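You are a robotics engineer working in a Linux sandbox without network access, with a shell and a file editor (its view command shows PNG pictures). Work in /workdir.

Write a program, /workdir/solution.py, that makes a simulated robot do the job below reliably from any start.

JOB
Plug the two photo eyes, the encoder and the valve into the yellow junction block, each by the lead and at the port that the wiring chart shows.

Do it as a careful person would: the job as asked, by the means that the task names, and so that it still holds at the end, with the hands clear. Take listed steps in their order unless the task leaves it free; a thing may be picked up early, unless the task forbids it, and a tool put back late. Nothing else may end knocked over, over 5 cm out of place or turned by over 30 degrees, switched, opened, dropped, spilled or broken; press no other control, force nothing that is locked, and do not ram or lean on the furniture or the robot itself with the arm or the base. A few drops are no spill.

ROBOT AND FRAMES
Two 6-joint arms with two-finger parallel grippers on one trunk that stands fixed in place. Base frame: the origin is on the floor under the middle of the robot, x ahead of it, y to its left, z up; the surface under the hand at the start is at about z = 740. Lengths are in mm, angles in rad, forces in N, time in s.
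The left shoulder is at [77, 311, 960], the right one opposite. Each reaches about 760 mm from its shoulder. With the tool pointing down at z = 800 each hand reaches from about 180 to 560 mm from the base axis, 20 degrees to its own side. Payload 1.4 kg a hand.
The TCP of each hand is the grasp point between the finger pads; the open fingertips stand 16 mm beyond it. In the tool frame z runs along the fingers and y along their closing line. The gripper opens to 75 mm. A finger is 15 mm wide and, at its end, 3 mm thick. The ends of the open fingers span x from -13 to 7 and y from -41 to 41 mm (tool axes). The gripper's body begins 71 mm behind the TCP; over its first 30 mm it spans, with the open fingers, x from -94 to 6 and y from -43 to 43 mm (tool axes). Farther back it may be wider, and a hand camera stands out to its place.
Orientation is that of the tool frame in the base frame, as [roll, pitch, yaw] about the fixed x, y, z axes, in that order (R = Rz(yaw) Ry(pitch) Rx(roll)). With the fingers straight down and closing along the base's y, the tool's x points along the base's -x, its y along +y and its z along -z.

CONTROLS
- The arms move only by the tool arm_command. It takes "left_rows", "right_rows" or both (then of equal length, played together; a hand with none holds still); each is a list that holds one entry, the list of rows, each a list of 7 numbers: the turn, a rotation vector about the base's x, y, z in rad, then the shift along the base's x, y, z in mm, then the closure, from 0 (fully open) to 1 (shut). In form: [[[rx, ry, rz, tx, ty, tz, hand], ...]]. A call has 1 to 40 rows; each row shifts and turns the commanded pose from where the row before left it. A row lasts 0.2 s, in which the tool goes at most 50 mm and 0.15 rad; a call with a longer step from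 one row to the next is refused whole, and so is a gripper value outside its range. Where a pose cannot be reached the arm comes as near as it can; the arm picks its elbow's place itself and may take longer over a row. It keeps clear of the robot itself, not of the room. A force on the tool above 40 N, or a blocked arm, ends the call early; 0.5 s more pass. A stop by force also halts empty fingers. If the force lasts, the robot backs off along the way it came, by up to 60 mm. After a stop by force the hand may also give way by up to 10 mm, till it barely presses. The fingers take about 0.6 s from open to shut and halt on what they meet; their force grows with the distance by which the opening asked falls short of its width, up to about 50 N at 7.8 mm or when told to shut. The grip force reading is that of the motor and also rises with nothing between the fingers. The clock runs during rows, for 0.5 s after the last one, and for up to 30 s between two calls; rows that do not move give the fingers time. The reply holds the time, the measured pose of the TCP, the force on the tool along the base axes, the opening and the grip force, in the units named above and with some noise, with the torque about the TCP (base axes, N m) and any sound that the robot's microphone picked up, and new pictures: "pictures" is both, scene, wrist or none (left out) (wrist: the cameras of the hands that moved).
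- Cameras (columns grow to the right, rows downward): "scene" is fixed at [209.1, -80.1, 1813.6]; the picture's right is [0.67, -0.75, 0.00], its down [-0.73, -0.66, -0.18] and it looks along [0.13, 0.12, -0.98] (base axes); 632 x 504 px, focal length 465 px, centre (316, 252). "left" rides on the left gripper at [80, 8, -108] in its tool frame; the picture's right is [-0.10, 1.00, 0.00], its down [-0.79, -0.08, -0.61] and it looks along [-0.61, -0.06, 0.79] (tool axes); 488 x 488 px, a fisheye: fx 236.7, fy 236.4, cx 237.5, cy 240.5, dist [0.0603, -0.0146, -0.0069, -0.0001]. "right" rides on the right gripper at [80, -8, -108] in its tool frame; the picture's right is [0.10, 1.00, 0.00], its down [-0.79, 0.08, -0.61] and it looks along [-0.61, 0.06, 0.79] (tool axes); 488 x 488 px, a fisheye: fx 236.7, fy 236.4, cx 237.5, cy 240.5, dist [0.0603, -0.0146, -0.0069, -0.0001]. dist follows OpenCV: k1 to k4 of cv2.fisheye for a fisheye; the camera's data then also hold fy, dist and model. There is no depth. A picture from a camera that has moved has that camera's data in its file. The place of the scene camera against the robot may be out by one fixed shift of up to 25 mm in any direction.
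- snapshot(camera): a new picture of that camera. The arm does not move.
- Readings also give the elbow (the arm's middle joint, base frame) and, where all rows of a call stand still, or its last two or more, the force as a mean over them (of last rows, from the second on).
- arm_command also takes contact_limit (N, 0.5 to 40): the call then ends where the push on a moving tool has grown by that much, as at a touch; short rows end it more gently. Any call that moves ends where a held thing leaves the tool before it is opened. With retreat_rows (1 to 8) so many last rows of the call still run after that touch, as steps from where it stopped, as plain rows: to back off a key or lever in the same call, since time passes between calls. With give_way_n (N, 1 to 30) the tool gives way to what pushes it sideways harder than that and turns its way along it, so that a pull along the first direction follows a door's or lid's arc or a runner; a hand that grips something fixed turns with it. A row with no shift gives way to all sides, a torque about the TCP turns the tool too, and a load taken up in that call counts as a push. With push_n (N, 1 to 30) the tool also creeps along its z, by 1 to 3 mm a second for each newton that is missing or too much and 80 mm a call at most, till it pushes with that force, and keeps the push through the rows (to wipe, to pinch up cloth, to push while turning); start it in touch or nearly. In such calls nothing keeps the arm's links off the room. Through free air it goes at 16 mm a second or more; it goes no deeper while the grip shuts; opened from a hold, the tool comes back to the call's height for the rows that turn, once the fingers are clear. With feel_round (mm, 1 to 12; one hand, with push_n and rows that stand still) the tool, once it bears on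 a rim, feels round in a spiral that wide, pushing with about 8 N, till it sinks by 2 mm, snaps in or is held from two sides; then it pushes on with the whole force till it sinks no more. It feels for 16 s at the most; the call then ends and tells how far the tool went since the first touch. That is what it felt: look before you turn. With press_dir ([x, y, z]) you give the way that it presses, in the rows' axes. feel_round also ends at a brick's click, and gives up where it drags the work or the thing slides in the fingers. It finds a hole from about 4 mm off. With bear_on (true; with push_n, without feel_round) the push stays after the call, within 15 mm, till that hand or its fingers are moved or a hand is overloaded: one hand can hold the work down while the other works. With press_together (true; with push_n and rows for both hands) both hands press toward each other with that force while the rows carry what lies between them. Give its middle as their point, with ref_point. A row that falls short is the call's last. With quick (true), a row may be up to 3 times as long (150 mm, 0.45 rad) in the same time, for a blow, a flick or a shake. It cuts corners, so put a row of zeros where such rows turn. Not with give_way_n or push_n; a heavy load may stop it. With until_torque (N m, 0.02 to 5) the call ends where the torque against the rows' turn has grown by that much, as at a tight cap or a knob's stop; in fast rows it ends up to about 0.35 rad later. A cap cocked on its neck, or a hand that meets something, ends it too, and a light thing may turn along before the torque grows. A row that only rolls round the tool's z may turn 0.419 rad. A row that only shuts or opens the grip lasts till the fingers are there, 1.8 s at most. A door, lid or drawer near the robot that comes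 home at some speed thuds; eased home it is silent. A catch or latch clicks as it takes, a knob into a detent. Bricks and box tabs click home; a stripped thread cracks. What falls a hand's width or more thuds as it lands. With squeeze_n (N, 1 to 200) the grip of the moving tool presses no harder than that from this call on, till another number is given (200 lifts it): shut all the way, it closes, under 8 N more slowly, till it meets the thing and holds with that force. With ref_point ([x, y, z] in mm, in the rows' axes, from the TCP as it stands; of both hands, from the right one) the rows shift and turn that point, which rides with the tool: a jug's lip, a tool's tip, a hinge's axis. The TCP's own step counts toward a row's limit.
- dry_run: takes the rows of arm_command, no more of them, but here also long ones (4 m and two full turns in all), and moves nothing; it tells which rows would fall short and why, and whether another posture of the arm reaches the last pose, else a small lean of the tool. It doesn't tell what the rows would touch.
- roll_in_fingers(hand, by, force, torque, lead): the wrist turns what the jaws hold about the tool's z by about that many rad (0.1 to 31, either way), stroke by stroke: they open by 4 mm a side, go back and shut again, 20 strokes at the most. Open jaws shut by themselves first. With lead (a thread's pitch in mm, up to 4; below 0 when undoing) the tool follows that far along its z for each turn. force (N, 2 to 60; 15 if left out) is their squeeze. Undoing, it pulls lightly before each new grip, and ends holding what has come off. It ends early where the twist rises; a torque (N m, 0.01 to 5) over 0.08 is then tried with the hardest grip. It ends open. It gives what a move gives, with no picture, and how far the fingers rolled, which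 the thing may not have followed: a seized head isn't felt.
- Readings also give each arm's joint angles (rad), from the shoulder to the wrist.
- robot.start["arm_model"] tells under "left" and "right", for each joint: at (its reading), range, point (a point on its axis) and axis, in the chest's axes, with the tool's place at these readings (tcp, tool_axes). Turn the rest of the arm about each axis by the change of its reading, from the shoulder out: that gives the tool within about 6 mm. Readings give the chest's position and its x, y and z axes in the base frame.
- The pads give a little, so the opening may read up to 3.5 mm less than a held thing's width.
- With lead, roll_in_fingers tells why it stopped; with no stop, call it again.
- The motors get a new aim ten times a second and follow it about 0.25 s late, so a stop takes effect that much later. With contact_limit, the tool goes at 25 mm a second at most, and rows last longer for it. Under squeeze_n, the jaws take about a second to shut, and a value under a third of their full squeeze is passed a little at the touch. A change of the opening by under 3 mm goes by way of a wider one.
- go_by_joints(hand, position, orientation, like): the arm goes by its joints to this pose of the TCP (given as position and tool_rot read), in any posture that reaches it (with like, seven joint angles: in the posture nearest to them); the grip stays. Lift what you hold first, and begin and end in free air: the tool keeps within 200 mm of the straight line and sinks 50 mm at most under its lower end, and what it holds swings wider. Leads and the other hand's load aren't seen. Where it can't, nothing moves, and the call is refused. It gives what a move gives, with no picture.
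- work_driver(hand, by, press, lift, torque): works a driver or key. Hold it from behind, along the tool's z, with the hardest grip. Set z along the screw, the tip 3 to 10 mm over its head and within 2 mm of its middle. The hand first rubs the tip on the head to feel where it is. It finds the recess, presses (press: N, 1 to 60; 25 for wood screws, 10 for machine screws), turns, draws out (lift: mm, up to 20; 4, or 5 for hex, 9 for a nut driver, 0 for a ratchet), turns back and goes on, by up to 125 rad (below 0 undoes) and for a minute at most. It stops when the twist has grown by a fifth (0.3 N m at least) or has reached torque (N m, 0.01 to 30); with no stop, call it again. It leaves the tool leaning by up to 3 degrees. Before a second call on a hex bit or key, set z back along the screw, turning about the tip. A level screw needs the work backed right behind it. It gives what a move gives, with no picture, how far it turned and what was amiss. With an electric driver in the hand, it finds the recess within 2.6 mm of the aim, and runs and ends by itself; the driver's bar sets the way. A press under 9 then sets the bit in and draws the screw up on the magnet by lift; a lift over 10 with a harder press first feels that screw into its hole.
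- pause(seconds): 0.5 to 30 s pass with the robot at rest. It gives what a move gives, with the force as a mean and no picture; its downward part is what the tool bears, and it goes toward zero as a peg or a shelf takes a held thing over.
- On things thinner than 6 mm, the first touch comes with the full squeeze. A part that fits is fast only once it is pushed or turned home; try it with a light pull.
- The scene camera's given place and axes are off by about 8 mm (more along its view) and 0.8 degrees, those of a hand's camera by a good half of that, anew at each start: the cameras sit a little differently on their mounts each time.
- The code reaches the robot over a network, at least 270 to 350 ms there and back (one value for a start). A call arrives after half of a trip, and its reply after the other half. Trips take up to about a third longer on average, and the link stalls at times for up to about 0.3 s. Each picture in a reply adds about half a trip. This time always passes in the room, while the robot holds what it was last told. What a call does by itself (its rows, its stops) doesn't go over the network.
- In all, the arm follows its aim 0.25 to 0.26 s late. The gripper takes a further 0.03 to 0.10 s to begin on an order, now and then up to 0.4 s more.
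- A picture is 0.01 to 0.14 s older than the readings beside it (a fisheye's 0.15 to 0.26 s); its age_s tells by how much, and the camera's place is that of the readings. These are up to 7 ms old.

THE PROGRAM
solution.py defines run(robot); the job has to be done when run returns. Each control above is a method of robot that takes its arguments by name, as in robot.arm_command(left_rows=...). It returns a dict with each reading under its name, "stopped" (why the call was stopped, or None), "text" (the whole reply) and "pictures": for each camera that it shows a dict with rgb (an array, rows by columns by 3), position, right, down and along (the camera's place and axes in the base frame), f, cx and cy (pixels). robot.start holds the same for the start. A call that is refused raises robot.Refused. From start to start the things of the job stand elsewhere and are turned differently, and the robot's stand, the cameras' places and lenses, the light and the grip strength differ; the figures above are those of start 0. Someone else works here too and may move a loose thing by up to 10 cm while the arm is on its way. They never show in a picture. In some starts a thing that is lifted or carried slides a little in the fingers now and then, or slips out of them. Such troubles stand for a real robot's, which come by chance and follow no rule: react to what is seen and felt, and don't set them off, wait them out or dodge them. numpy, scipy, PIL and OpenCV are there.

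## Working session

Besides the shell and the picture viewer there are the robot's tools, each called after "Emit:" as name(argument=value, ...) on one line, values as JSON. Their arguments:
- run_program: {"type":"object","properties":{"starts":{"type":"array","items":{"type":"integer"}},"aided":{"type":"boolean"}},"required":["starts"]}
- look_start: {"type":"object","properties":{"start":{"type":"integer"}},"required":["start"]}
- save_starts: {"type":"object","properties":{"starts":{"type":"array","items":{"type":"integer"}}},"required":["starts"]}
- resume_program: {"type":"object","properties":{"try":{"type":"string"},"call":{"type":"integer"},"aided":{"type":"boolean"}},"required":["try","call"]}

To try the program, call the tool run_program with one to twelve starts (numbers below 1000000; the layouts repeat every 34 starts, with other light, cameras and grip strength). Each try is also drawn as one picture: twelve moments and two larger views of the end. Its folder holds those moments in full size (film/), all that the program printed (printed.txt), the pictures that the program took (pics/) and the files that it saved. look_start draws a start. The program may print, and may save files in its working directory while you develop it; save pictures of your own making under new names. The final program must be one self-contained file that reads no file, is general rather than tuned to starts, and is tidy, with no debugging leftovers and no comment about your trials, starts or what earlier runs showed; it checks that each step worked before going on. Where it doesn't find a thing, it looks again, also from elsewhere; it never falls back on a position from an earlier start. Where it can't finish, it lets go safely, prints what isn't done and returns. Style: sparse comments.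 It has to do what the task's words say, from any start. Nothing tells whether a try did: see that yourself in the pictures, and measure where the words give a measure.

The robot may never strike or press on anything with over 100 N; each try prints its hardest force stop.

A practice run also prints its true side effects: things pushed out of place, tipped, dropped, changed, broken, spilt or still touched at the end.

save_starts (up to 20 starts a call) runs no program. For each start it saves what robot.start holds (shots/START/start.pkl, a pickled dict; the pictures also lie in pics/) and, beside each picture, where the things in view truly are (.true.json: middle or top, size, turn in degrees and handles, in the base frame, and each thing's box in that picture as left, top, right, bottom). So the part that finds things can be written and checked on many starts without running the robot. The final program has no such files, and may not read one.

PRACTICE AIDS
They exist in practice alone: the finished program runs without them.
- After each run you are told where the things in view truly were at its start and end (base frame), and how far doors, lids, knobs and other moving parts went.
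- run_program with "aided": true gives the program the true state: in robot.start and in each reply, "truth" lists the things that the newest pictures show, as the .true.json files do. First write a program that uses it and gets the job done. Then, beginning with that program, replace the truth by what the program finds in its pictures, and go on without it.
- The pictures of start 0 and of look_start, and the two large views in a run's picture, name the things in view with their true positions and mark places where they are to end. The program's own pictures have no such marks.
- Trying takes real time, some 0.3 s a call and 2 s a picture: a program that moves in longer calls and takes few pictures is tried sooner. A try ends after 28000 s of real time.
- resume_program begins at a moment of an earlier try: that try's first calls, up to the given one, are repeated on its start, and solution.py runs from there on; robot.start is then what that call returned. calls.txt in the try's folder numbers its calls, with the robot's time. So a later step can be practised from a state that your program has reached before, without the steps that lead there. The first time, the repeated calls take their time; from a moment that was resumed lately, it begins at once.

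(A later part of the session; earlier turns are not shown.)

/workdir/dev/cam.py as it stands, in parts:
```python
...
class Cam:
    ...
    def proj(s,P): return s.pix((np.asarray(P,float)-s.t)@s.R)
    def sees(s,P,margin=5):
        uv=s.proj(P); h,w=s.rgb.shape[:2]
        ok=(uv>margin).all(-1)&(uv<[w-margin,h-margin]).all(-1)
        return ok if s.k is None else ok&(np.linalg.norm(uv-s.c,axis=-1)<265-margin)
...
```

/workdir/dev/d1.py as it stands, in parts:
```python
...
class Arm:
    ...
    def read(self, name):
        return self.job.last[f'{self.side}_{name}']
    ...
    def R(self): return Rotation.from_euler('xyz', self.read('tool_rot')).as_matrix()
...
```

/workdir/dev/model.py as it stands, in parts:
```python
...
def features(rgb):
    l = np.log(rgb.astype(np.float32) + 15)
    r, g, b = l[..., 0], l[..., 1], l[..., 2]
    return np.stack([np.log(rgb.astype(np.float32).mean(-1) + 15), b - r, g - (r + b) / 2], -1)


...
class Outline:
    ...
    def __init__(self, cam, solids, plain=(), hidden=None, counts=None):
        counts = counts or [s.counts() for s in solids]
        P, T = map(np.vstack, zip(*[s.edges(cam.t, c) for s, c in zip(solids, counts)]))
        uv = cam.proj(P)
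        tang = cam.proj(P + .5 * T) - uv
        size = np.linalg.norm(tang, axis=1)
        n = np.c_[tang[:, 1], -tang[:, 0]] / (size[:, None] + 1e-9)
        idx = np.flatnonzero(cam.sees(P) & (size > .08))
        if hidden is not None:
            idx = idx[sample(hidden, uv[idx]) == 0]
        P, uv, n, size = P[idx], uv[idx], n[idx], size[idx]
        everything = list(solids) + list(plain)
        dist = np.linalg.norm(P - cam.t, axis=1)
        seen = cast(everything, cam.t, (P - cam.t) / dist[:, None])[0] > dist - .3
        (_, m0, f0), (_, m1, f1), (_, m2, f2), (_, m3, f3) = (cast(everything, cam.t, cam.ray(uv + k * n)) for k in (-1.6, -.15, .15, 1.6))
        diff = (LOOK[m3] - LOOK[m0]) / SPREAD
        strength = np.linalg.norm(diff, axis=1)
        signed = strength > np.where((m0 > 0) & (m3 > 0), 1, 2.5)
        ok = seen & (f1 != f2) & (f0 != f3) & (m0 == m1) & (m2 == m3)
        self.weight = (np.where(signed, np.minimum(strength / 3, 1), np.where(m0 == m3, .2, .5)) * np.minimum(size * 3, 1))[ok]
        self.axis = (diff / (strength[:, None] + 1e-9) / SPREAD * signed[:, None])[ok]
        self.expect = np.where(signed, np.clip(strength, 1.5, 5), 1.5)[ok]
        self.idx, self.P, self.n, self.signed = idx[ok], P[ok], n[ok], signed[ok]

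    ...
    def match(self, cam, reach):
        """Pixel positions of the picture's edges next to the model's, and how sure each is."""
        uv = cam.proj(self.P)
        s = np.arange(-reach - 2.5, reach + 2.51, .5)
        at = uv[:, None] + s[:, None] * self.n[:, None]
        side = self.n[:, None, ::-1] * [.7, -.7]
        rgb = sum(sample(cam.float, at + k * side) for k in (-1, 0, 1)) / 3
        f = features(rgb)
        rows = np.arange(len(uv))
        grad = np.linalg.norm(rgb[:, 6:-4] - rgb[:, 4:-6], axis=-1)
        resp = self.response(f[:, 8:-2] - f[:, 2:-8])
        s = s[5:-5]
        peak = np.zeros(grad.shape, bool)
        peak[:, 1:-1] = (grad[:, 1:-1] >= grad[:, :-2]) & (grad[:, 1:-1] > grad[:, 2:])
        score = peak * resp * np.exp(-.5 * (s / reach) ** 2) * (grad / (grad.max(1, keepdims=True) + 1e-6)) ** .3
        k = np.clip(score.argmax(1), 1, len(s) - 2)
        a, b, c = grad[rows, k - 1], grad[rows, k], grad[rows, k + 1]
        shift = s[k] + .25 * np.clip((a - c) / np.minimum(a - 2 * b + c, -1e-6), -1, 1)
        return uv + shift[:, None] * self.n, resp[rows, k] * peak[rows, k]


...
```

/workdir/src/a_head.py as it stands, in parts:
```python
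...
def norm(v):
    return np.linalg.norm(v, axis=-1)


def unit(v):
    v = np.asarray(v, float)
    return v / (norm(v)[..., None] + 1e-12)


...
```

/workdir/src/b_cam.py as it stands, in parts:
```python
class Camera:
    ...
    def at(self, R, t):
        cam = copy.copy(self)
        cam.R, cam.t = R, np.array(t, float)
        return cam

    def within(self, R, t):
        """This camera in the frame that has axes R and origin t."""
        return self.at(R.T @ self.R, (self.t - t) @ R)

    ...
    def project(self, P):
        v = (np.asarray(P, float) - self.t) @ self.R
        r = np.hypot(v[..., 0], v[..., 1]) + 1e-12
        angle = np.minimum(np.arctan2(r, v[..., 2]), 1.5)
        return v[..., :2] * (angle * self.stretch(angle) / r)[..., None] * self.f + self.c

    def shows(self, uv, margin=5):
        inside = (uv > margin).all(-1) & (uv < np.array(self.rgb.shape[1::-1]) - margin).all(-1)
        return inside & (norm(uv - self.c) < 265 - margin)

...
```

View /workdir/view/a.png

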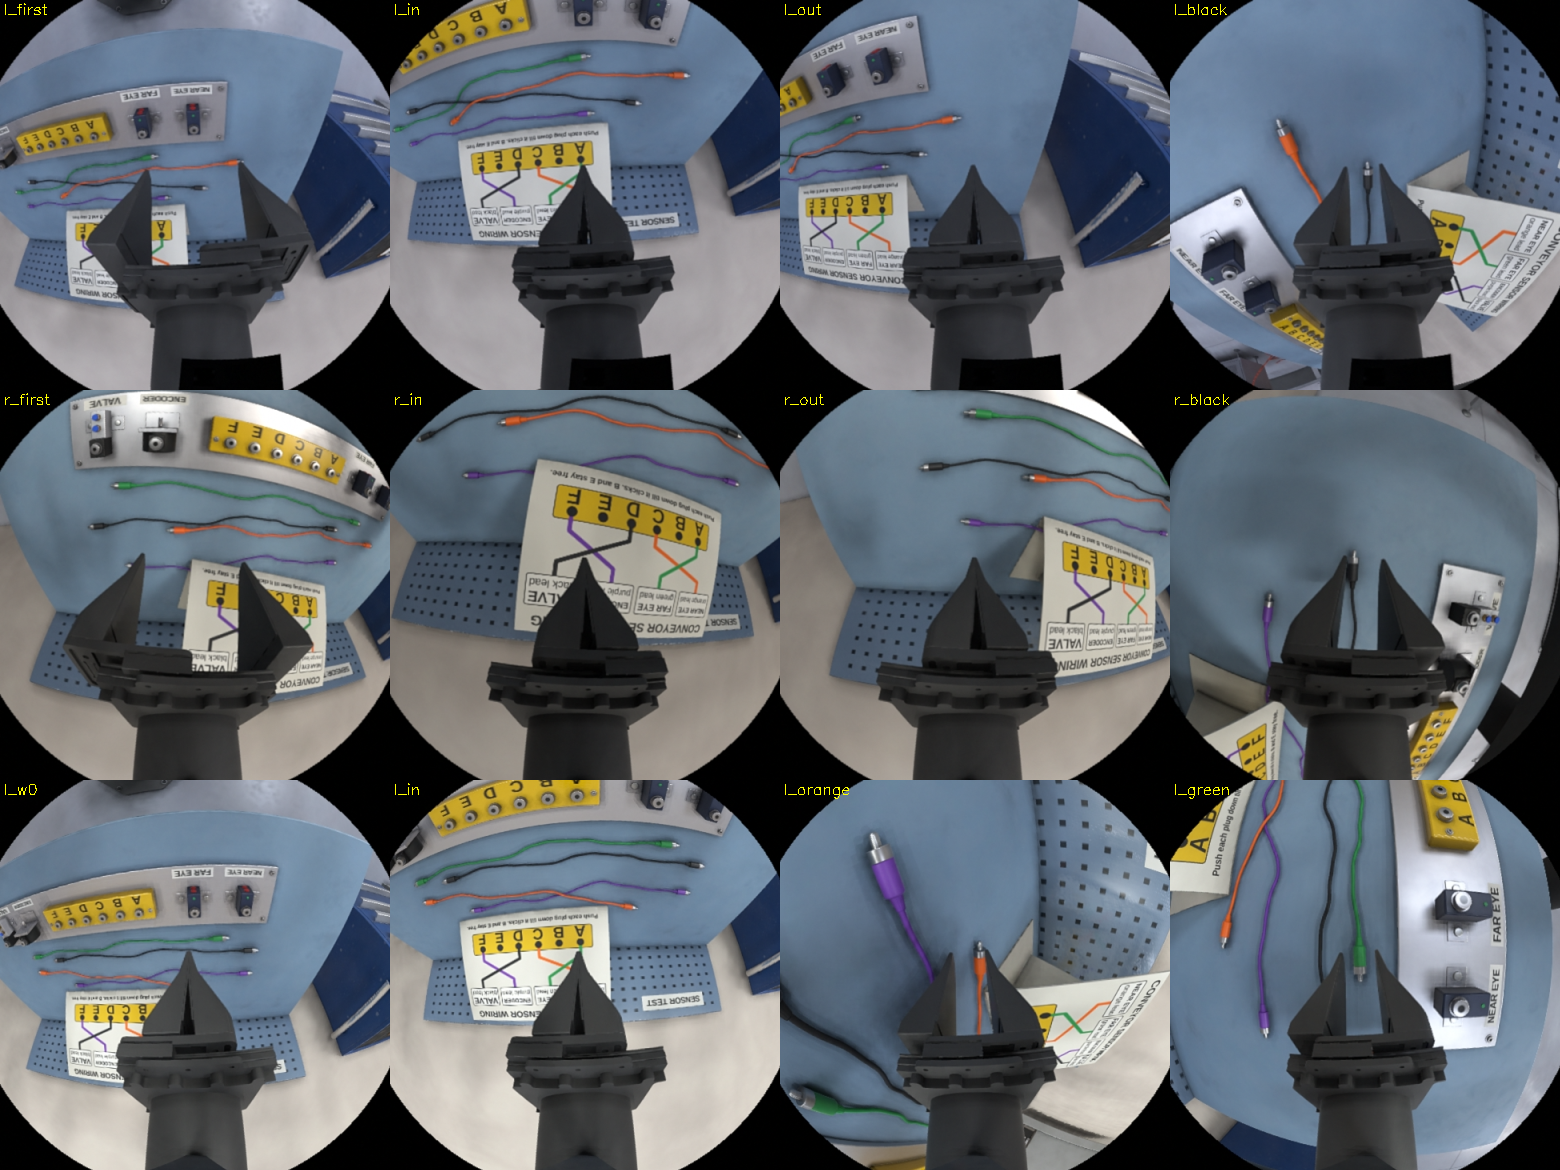

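```bash
cd /workdir; cat > dev/lib2.py <<'EOF'
import pickle,glob,time,sys,os,json
for f in sorted(glob.glob('/workdir/src/[a-f]_*.py')): exec(compile(open(f).read(),f,'exec'))
np.set_printoptions(precision=2,suppress=True,linewidth=200)
def rd(f): return pickle.load(open(f,'rb'))
def ld(f): return Camera(list(rd(f)['pictures'].values())[0])
def wr(n,im): cv2.imwrite('/workdir/view/'+n+'.png',np.ascontiguousarray(im[:,:,::-1]))
def gam(im,g=.7): return (255*(np.clip(im,0,255)/255.)**g).astype(np.uint8)
def tile(ims,cols):
    ims=list(ims)
    while len(ims)%cols: ims.append(ims[0]*0)
    return np.vstack([np.hstack(ims[k:k+cols]) for k in range(0,len(ims),cols)])
def toolof(r,side):
    l=r.get('last',r); return Rotation.from_euler('xyz',l[side+'_tool_rot']).as_matrix(),np.array(l[side+'_position'])
def incam(f):
    r=rd(f); side=list(r['pictures'])[0]; return Camera(r['pictures'][side]).within(*toolof(r,side)),r['last'][side+'_grip_width']
RUNS=sorted(glob.glob('/workdir/runs/013_start*'))
def zoom(im,x0,y0,x1,y1,s): return cv2.resize(im[y0:y1,x0:x1],None,fx=s,fy=s,interpolation=cv2.INTER_CUBIC)
EOF
cat > dev/t8.py <<'EOF'
exec(open('/workdir/dev/lib2.py').read())
for r in RUNS[:4]:
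    for s in 'lr':
        c,w=incam(f'{r}/{s}_first.pkl'); print(c.t,c.R.T.round(3).ravel(),w,c.f,c.c)
ims=[]
for n in ('first','w26','w0'):
    row=[]
    for r,s in ((RUNS[1],'l'),(RUNS[4],'r')):
        row.append(gam(zoom(ld(f'{r}/{s}_{n}.pkl').rgb,140,190,350,290,3.6),.5))
    ims+=row
wr('a',tile(ims,2))
EOF
OMP_NUM_THREADS=1 python3 dev/t8.py
```

```text
[  80.92    7.97 -106.14] [-0.1   0.99  0.   -0.79 -0.08 -0.61 -0.61 -0.06  0.79] 75.0 [236.7 236.4] [237.5 240.5]
[  80.31   -7.88 -107.02] [ 0.1   0.99  0.   -0.79  0.08 -0.61 -0.61  0.06  0.79] 75.0 [236.7 236.4] [237.5 240.5]
[  79.97    7.18 -107.39] [-0.1   0.99  0.   -0.79 -0.08 -0.61 -0.61 -0.06  0.79] 75.1 [236.7 236.4] [237.5 240.5]
[  78.76   -7.79 -105.44] [ 0.1   0.99 -0.   -0.79  0.08 -0.61 -0.61  0.06  0.79] 75.3 [236.7 236.4] [237.5 240.5]
[  80.05    6.84 -106.91] [-0.1   0.99  0.   -0.79 -0.08 -0.61 -0.61 -0.06  0.79] 74.9 [236.7 236.4] [237.5 240.5]
[  79.81   -7.91 -106.93] [ 0.1   0.99  0.   -0.79  0.08 -0.61 -0.61  0.06  0.79] 75.1 [236.7 236.4] [237.5 240.5]
[  80.7     7.07 -107.01] [-0.1   0.99 -0.   -0.79 -0.08 -0.61 -0.61 -0.06  0.79] 74.8 [236.7 236.4] [237.5 240.5]
[  79.88   -8.29 -106.64] [ 0.1   0.99 -0.   -0.79  0.08 -0.61 -0.61  0.06  0.79] 74.9 [236.7 236.4] [237.5 240.5]
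```

View /workdir/view/a.png

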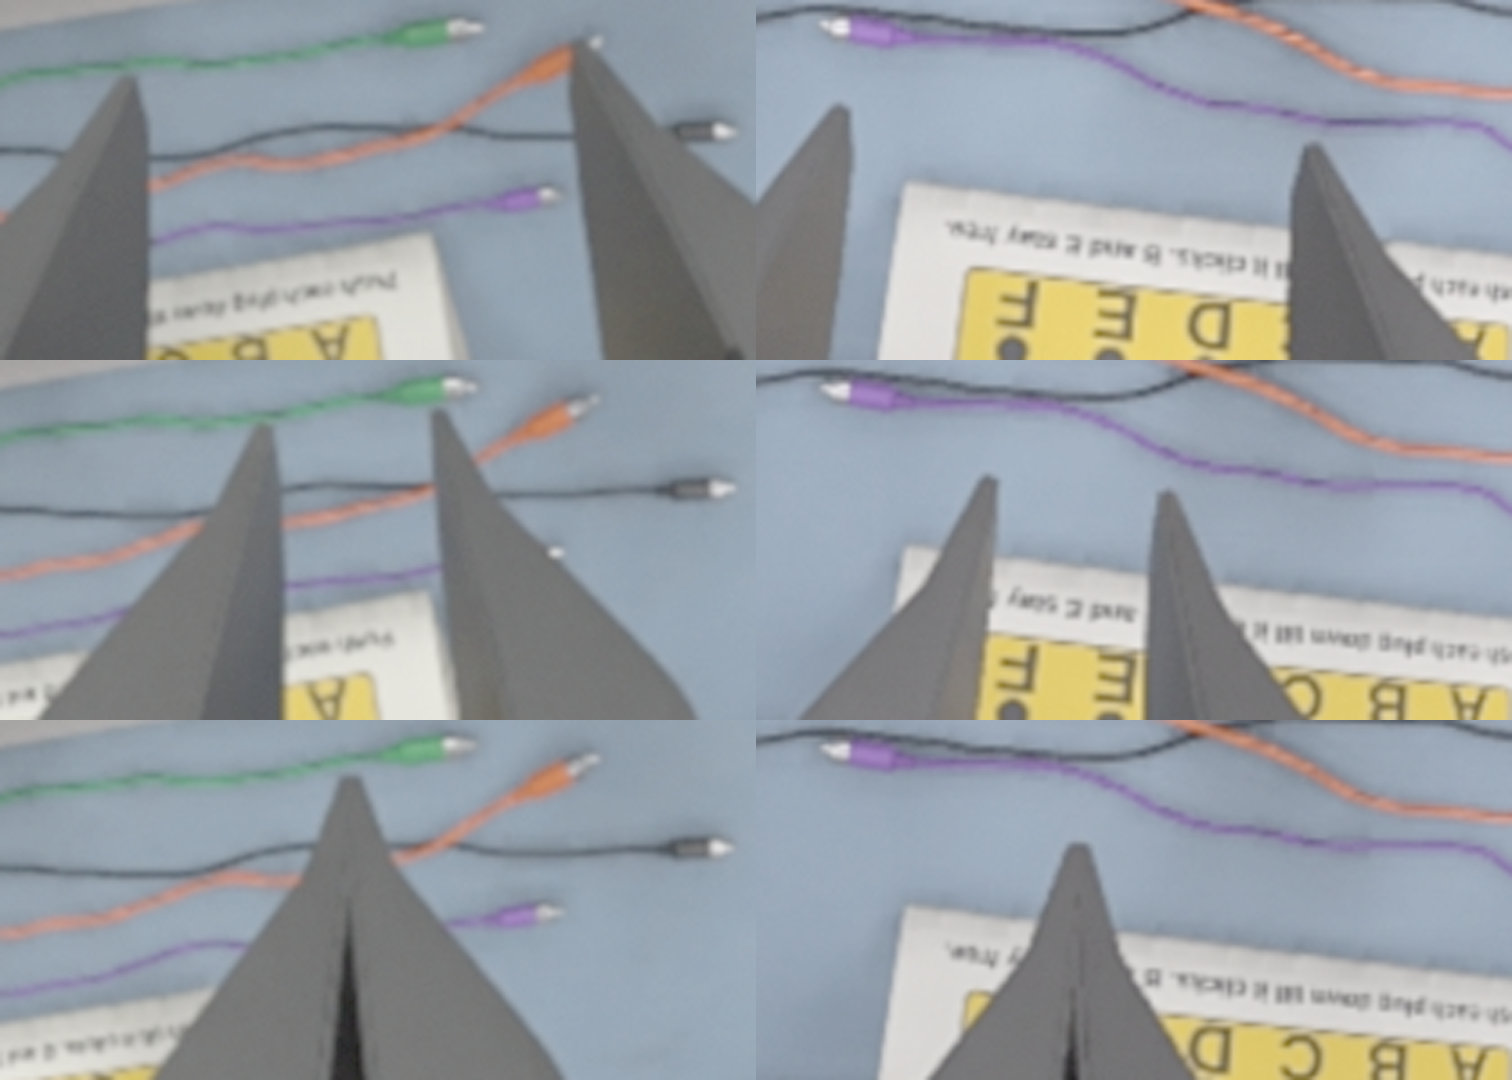

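```bash
cd /workdir; cat > dev/t8.py <<'EOF'
exec(open('/workdir/dev/lib2.py').read())
r=rd(RUNS[0]+'/l_first.pkl'); print([k for k in r if k!='last'][:8], r['pictures']['left'].keys())
def nominal(f):
    c,w=incam(f); s=1 if c.t[1]>0 else -1
    return c.at(c.R,[80,8*s,-108]),w
# plane through the nominal tip, facing the camera
TIP=np.array([0,0,16.]); ray=unit(TIP-[80,0,-108]); up=np.cross(Y,ray); print(ray,up)
S=4
def rect(c):
    u=np.arange(-70,70,1/S); v=np.arange(-15,40,1/S)
    return sample(c.image,c.project(TIP+u[None,:,None]*Y-v[:,None,None]*up)).mean(-1),u,v
def sample(img,uv): uv=uv.astype(np.float32); return cv2.remap(img,uv[...,0],uv[...,1],cv2.INTER_LINEAR)
def apexes(g,u,v,n):
    dark=g<(np.percentile(g,10)+np.median(g[:20]))/2
    dark=cv2.morphologyEx(dark.astype(np.uint8),cv2.MORPH_OPEN,np.ones((25,5),np.uint8))
    k,lab=cv2.connectedComponents(dark); out=[]
    for l in range(1,k):
        m=lab==l
        if m.sum()<3000 or not m[-1].any(): continue
        top=np.flatnonzero(m.any(1))[0]; out.append((u[m[top+4]].mean(),v[top]))
    return sorted(out)
ims=[];res=[]
for r in RUNS:
    for s in 'lr':
        A=[]
        for n in ('first','w26'):
            c,w=nominal(f'{r}/{s}_{n}.pkl'); g,u,v=rect(c); A.append((apexes(g,u,v,2),w))
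            if r in RUNS[1:3]: ims.append(g)
        if len(A[0][0])!=2 or len(A[1][0])!=2: print(r,s,'bad'); continue
        a,b=np.array(A[0][0]),np.array(A[1][0])
        sc=(A[0][1]-A[1][1])/((a[1,0]-a[0,0])-(b[1,0]-b[0,0]))
        M=c.t+(TIP+a[:,0].mean()*Y-a[:,1].mean()*up-c.t)*sc
        res.append([*M,(a[1,0]-a[0,0])*sc-A[0][1],a[1,1]-a[0,1],a[:,0].mean()-b[:,0].mean(),a[:,1].mean()-b[:,1].mean()])
res=np.array(res); print(res); print(np.median(res,0),res.mean(0),res.std(0))
wr('a',gam(tile([np.dstack([i]*3) for i in ims],2),.6))
EOF
OMP_NUM_THREADS=1 python3 dev/t8.py
```

```text
['stopped', 'text', 'taken', 'truth', 'pictures'] dict_keys(['position', 'right', 'down', 'along', 'f', 'cx', 'cy', 'fy', 'dist', 'model', 'age_s', 'rgb'])
[-0.54  0.    0.84] [ 0.84 -0.    0.54]
/workdir/runs/013_start57 r bad
[[ 4.57  2.6  26.2   2.97  1.    0.    0.25]
 [ 3.54 -0.06 19.82  3.69  1.   -0.06 -0.88]
 [ 8.67  0.24 20.43  4.25  0.   -0.56 -0.12]
 [-1.59  4.85 24.55  3.92 -0.25 -0.12  0.12]
 [ 3.1   1.43 13.44  3.26  0.    0.38  0.  ]
 [ 2.62  4.16 13.75  3.96 -0.5  -0.19 -0.12]
 [ 4.91 -1.57 15.86  2.96  0.25  0.06 -0.12]
 [ 8.81  2.26 15.7   3.34  0.   -0.19  0.  ]
 [ 9.95  0.65 12.07  2.99  1.25 -0.12 -0.62]
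 [ 4.1  -5.28  5.39  3.21  0.    0.    0.  ]
 [14.88  4.65 -3.01  0.25 -2.25  3.19 -1.25]
 [-1.05  0.04 16.23  2.65  0.   -0.12 -0.12]
 [ 3.37 -0.23 20.35  2.85  1.75  0.38 -0.5 ]
 [ 1.45 -2.02 26.12  6.36 -2.75 -0.44  0.75]
 [13.49  4.19 11.5   3.84 -1.25  0.56  0.5 ]
 [ 1.18  4.06 13.95  3.67 -0.25  0.25  0.12]
 [ 2.9   0.86 20.14  3.95 -0.75 -0.06  0.25]
 [ 2.9   0.93 11.95  3.95 -0.5  -0.31  0.  ]
 [ 8.65  0.89 19.45  3.39 -0.5   0.   -0.25]
 [13.61 -2.34 15.17  4.29 -3.25 -0.06 -2.12]
 [ 5.43 -2.6  16.18  3.83 -0.5   0.12  2.5 ]
 [20.45  6.74 -6.12 -1.54 -2.    4.29  0.  ]
 [ 6.29 -2.81  8.41 -0.32 -1.5   2.06  6.75]]
[ 4.57  0.86 15.7   3.39 -0.25  0.    0.  ] [ 6.18  0.94 14.67  3.12 -0.48  0.39  0.22] [5.31 2.9  7.83 1.61 1.22 1.16 1.61]
```

View /workdir/view/a.png

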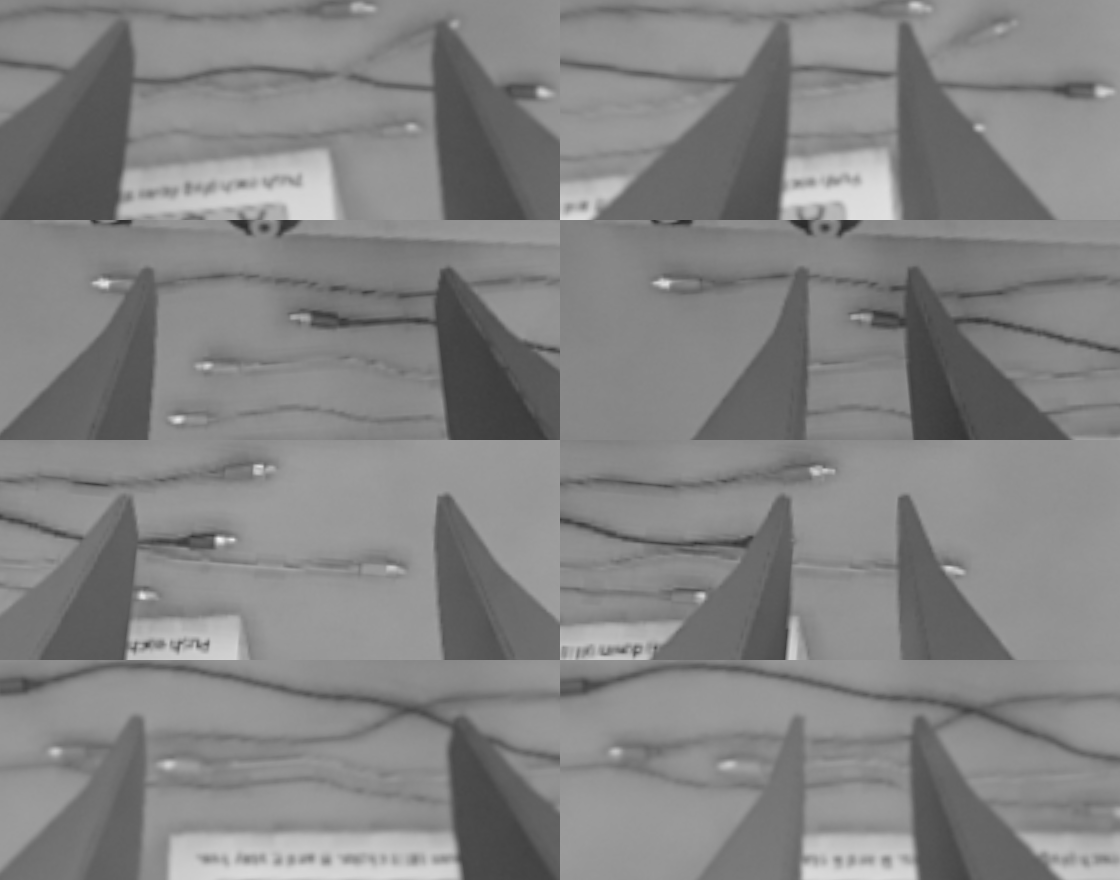

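```bash
cd /workdir; python3 - <<'EOF'
s=open('dev/model.py').read()
open('src/c_model.py','w').write(s+'\n\n')
open('src/d_plate.py','w').write(open('dev/plate.py').read()+'\n\n')
EOF
python3 - <<'EOF'
import re
p='/workdir/src/c_model.py'; s=open(p).read()
s=s.replace('cam.proj(','cam.project(').replace('cam.sees(P)','cam.shows(uv)').replace('cam.float','cam.image')
s=re.sub(r'np\.linalg\.norm\(([^()]*(?:\([^()]*\))?[^()]*), axis=-?1\)',r'norm(\1)',s)
open(p,'w').write(s)
EOF
grep -n "linalg.norm" src/c_model.py
cat > src/e_see.py <<'EOF'
# Outline of a finger as its camera sees it; tool axes, y counted outward from the inner face.
FINGER = np.array([(6, 7, -6), (6, 3.2, 15.5), (6, 2.6, 16), (6, .6, 16), (5, 0, 16), (-5, 0, 16), (-14, 0, -6)], float)


def finger_outline(width):
    points = np.vstack([np.linspace(a, b, 3 + int(norm(b - a) / 2)) for a, b in zip(FINGER, FINGER[1:])]) + Y * width / 2
    along = np.repeat(np.diff(FINGER, axis=0), 3 + (norm(np.diff(FINGER, axis=0)) / 2).astype(int), axis=0)
    return np.vstack([points, points * [1, -1, 1]]), unit(np.vstack([along, along * [-1, 1, -1]]))


def locate_camera(cam, pictures, width):
    """Where the camera sits in the tool frame, from the dark fingers in pictures with different backgrounds."""
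    bright = np.max([features(rgb)[..., 0] for rgb in pictures], 0)
    points, along = finger_outline(width)
    tangent = unit(cam.project(points + .1 * along) - cam.project(points))
    outward = tangent[:, ::-1] * [1, -1]
    grid = np.stack(np.meshgrid(*[np.arange(-9, 10)] * 3), -1).reshape(-1, 3)
    shift = np.zeros(3)
    for step, reach in ((1.8, 2), (.3, 1), (.1, 1)):
        uv = cam.project(points - (shift + step * grid)[:, None])
        contrast = np.tanh((sample(bright, uv + reach * outward) - sample(bright, uv - reach * outward)) / .5).mean(1)
        shift = shift + step * grid[contrast.argmax()]
    return cam.t + shift, contrast.max()


EOF
cat > dev/t9.py <<'EOF'
exec(open('/workdir/dev/lib2.py').read())
from scipy.optimize import minimize
def nominal(f):
    c,w=incam(f); s=1 if c.t[1]>0 else -1
    return c.at(c.R,[80,8*s,-108]),w
D=[]
for r in RUNS:
    for s in 'lr':
        a,w=nominal(f'{r}/{s}_first.pkl'); 
        cs=[nominal(f'{r}/{s}_{n}.pkl') for n in ('w26','green','orange','purple','black')]
        D.append((a,w,[c.rgb for c,_ in cs],np.mean([w for _,w in cs]),r,s))
for it in range(3):
    t0=time.time()
    T=[(locate_camera(a,[a.rgb],w),locate_camera(a,p,w2)) for a,w,p,w2,_,_ in D]
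    A=np.array([[*t[0][0],t[0][1],*(t[1][0]-t[0][0]),t[1][1]] for t in T]); A[:,:3]-=[d[0].t for d in D]
    print(time.time()-t0,A.mean(0),A.std(0))
    if it==2: print(A); break
    B=[(d[0].at(d[0].R,t[0][0]),features(d[0].rgb)[...,0],d[1],np.max([features(p)[...,0] for p in d[2]],0),d[3]) for d,t in zip(D,T)]
    def shape(x): return np.array([(x[0],x[1],-6),(6,x[2],15.5),(6,x[2]-.6,x[7]),(6,x[3]+.6,x[7]),(5,x[3],x[7]),(x[4],x[5],x[8]),(x[6],x[9],-6)])
    def cost(x):
        global FINGER; FINGER=shape(x); s=0
        for c,b1,w1,b2,w2 in B:
            for b,w in ((b1,w1),(b2,w2)):
                P=np.vstack([np.linspace(a,e,8) for a,e in zip(FINGER,FINGER[1:])])+Y*w/2; al=np.repeat(np.diff(FINGER,axis=0),8,0)
                P=np.vstack([P,P*[1,-1,1]]); al=unit(np.vstack([al,al*[-1,1,-1]]))
                uv=c.project(P); o=unit(c.project(P+.1*al)-uv)[:,::-1]*[1,-1]
                s-=(np.tanh((sample(b,uv+o)-sample(b,uv-o))/.5)*np.tile(np.repeat([2,.3,.6,.3,1,1],8),2)).mean()
        return s
    x=minimize(cost,[6,7,3.2,0,-5,0,-14,16,16,0] if it==0 else x,method='Powell',options=dict(maxfev=700,xtol=.02)).x; cost(x); print(FINGER)
ims=[]
for (a,w,p,w2,r,s),t in list(zip(D,T))[2:6]:
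    c=a.at(a.R,t[0][0])
    for rgb,ww in ((a.rgb,w),(p[0],w2)):
        im=gam(zoom(rgb,150,190,330,260,4),.6)
        for u,v in (c.project(finger_outline(ww)[0])+.5-[150,190])*4: cv2.circle(im,(int(u),int(v)),1,(255,0,0),-1)
        ims.append(im)
wr('a',tile(ims,2))
EOF
OMP_NUM_THREADS=1 python3 dev/t9.py
```

```text
21.061482429504395 [ 1.21 -4.62  2.12  0.18  4.07 -2.19 -8.7   0.19] [ 8.19 10.73 12.14  0.04 14.06 11.98 19.7   0.04]
[[  6.01   9.28  -6.  ]
 [  6.     2.98  15.5 ]
 [  6.     2.38  15.85]
 [  6.     0.59  15.85]
 [  5.    -0.01  15.85]
 [ -4.02  -0.03  15.75]
 [-12.24  -0.62  -6.  ]]
21.649882793426514 [ 4.42 -6.95 -0.35  0.17 -1.61  3.89 -3.    0.18] [ 6.96 10.28 11.36  0.03 12.82 13.06 17.28  0.04]
[[ 6.14  9.25 -6.  ]
 [ 6.    2.53 15.5 ]
 [ 6.    1.93 15.67]
 [ 6.    0.34 15.67]
 [ 5.   -0.26 15.67]
 [-3.03 -0.58 14.42]
 [-5.   -2.19 -6.  ]]
18.49866247177124 [ 3.29 -4.85 -0.21  0.18  0.98  1.95 -4.88  0.18] [ 8.82 10.28 11.54  0.04 11.8  12.71 16.54  0.04]
[[-16.4   -3.5    6.7    0.13  16.    12.2   -5.6    0.21]
 [  7.4  -13.     1.9    0.16   0.1    3.2  -21.7    0.17]
 [  1.1  -12.   -12.8    0.11 -13.1   -2.6   22.9    0.16]
 [  8.8  -16.1   -2.2    0.16 -24.8    1.3   -7.6    0.23]
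 [ 15.7  -15.     6.     0.19  -1.5   26.7   -2.4    0.18]
 [  2.7  -14.6   19.8    0.17 -16.9   -2.3   -9.     0.14]
 [ 11.    -9.6    2.5    0.19  -0.7   24.4  -14.9    0.16]
 [ -1.2   10.2    4.5    0.19  12.4   -1.2  -24.3    0.23]
 [ 15.3  -17.1   -1.8    0.17 -17.9    1.6   -5.4    0.13]
 [ 16.7  -13.4   16.3    0.2   -2.8    1.2  -34.3    0.27]
 [  8.6   15.9  -12.4    0.19   5.6  -31.2   -7.4    0.2 ]
 [  7.2    9.5  -15.     0.3    1.5  -17.1   32.5    0.15]
 [ -2.4    9.   -14.3    0.18   2.     1.    -4.6    0.19]
 [  0.2   -6.6   -1.4    0.21   6.    -1.9  -13.1    0.14]
 [ -7.3    6.7  -10.8    0.18   5.1    3.2   -6.3    0.2 ]
 [  8.5  -12.9  -15.4    0.25  -3.1   -1.2   -3.4    0.22]
 [  9.4    7.1   16.5    0.17  10.2   -7.7   -5.4    0.24]
 [  6.9    8.9    8.3    0.18  -0.6    1.5   -1.2    0.21]
 [-15.4    0.8   14.6    0.14  22.1    7.2  -28.2    0.14]
 [  1.8  -14.7    1.9    0.2   16.7   23.4   10.7    0.12]
 [ -1.7   -3.8   -9.     0.2   -8.1  -13.    -5.4    0.21]
 [  6.7   -9.8  -16.     0.2  -11.8    2.9   30.4    0.14]
 [-10.8  -14.7   17.6    0.2   13.5   18.7  -24.2    0.16]
 [  6.1   -7.7  -10.5    0.14  13.6   -3.6   10.8    0.2 ]]
```

View /workdir/view/a.png

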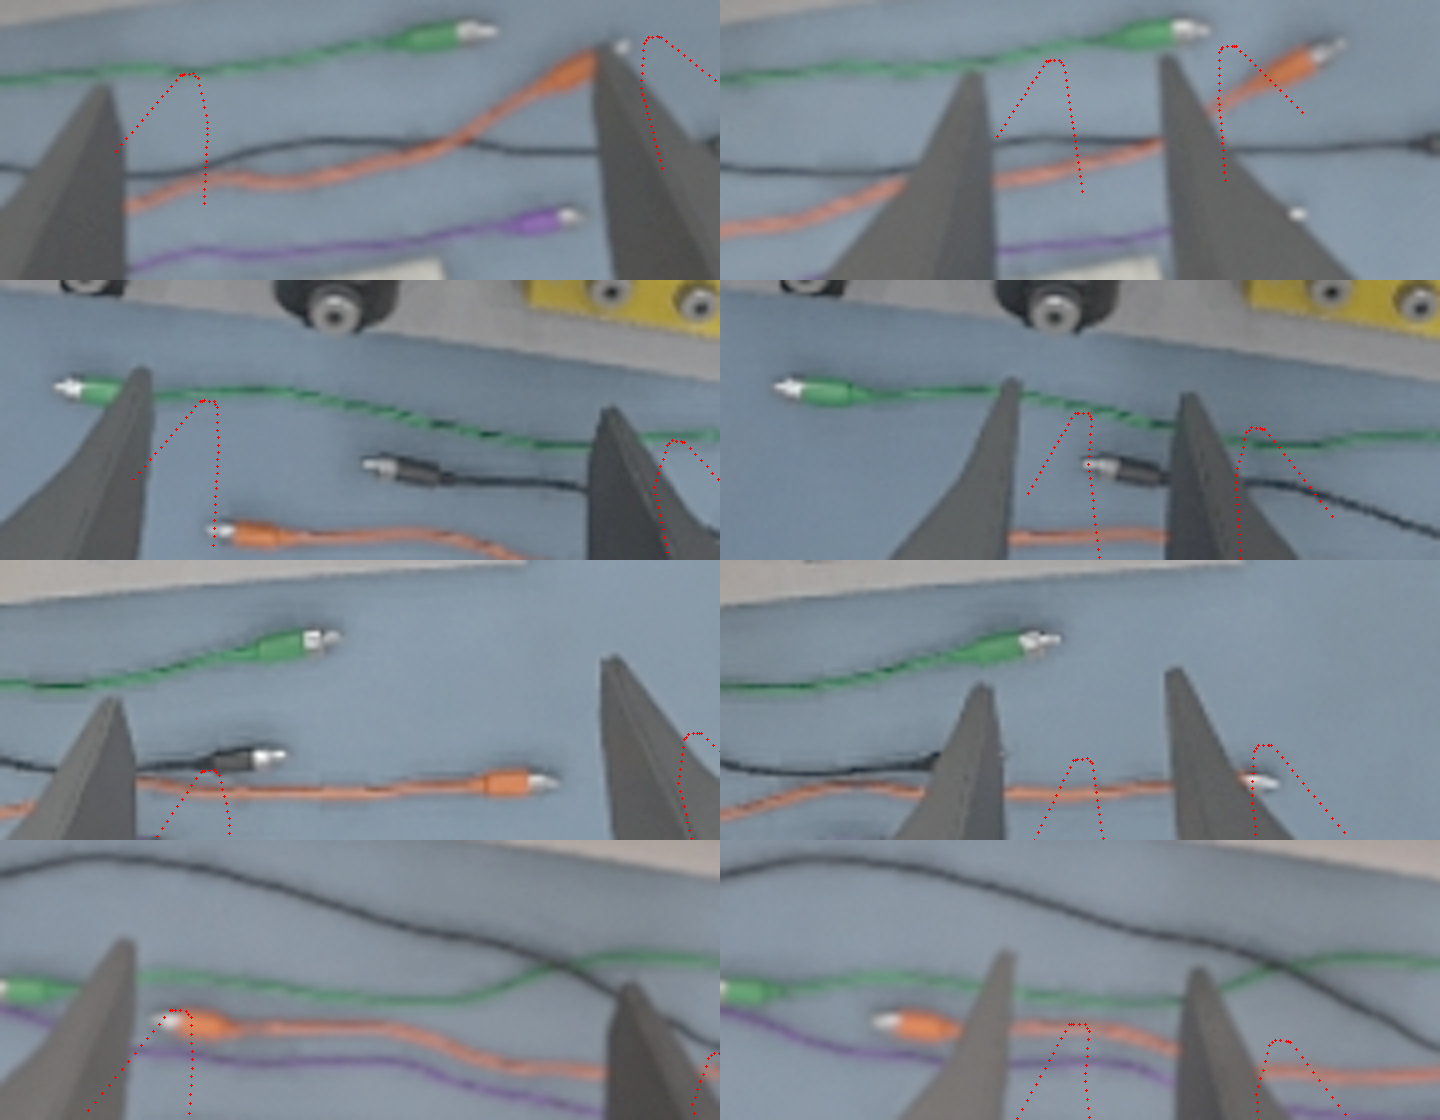

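```bash
cd /workdir; sed -i 's/outward = tangent\[:, ::-1\] \* \[1, -1\]/outward = tangent[:, ::-1] * [-1, 1]/' src/e_see.py; sed -i 's/\[:,::-1\]\*\[1,-1\]/[:,::-1]*[-1,1]/' dev/t9.py; OMP_NUM_THREADS=1 python3 dev/t9.py
```

```text
20.86295771598816 [ 1.75 -0.45 -0.48  0.57 -0.23 -0.04  0.18  0.65] [3.67 2.49 5.15 0.1  1.04 0.12 1.01 0.12]
[[  6.22   6.9   -6.  ]
 [  6.     3.12  15.5 ]
 [  6.     2.52  16.25]
 [  6.     0.92  16.25]
 [  5.     0.32  16.25]
 [ -5.47   0.15  14.17]
 [-24.52   0.69  -6.  ]]
21.895308256149292 [ 1.42 -0.49 -0.43  0.68  0.34 -0.01 -0.37  0.68] [4.07 2.5  4.93 0.1  0.47 0.09 0.94 0.12]
[[  6.13   6.9   -6.  ]
 [  6.     3.06  15.5 ]
 [  6.     2.46  16.26]
 [  6.     0.94  16.26]
 [  5.     0.34  16.26]
 [ -5.81   0.11  14.06]
 [-24.7    0.7   -6.  ]]
19.72437596321106 [ 1.31 -0.49 -0.3   0.68  0.32 -0.   -0.33  0.69] [4.07 2.5  5.01 0.1  0.46 0.1  0.99 0.12]
[[  2.7   -2.6  -11.5    0.74   0.5    0.1   -1.1    0.76]
 [  2.9    0.2   -4.1    0.75   0.2    0.     0.8    0.72]
 [ -3.5   -0.5   -2.9    0.62  -0.1   -0.1    0.8    0.63]
 [  7.7   -4.9   -8.8    0.74   0.3   -0.1   -0.2    0.75]
 [  3.5   -1.3    1.4    0.71   0.1    0.1    0.2    0.73]
 [  2.7   -4.2    3.6    0.59   0.2    0.1   -0.3    0.58]
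 [  2.4    1.6   -1.3    0.84   0.7    0.1   -1.     0.86]
 [ -2.3   -2.3    0.1    0.83   0.3   -0.1   -0.5    0.83]
 [ -2.3   -0.7    2.9    0.79   0.5    0.    -1.1    0.78]
 [  2.5    5.3    9.7    0.79   1.5   -0.1   -2.3    0.77]
 [  0.6   -1.2    6.     0.69   0.     0.     0.1    0.75]
 [  8.4   -0.2   -2.4    0.87   0.2    0.1   -0.1    0.85]
 [  6.3    1.2   -9.2    0.6    0.4    0.1   -0.4    0.68]
 [  2.2    1.8   -3.2    0.68   0.5   -0.2   -1.1    0.61]
 [ -8.8   -3.9    6.3    0.6    0.4    0.1   -0.8    0.71]
 [  4.1    2.1    1.3    0.5    0.3    0.     0.     0.37]
 [  5.    -4.     1.2    0.64   0.     0.1    0.4    0.78]
 [  2.6   -0.9   -3.7    0.71   0.2    0.1    0.     0.73]
 [  2.9   -1.1    4.4    0.72   0.2    0.    -0.4    0.73]
 [ -2.1   -1.    -4.2    0.69   0.8   -0.1   -1.5    0.58]
 [ -6.8    1.9    3.6    0.61   0.1   -0.1    1.7    0.66]
 [  0.4    2.5    0.     0.57   1.1   -0.1   -2.2    0.48]
 [ -1.9   -2.4    1.6    0.45  -1.1   -0.2    1.7    0.56]
 [  2.3    2.9    2.1    0.6    0.3    0.1   -0.6    0.55]]
```

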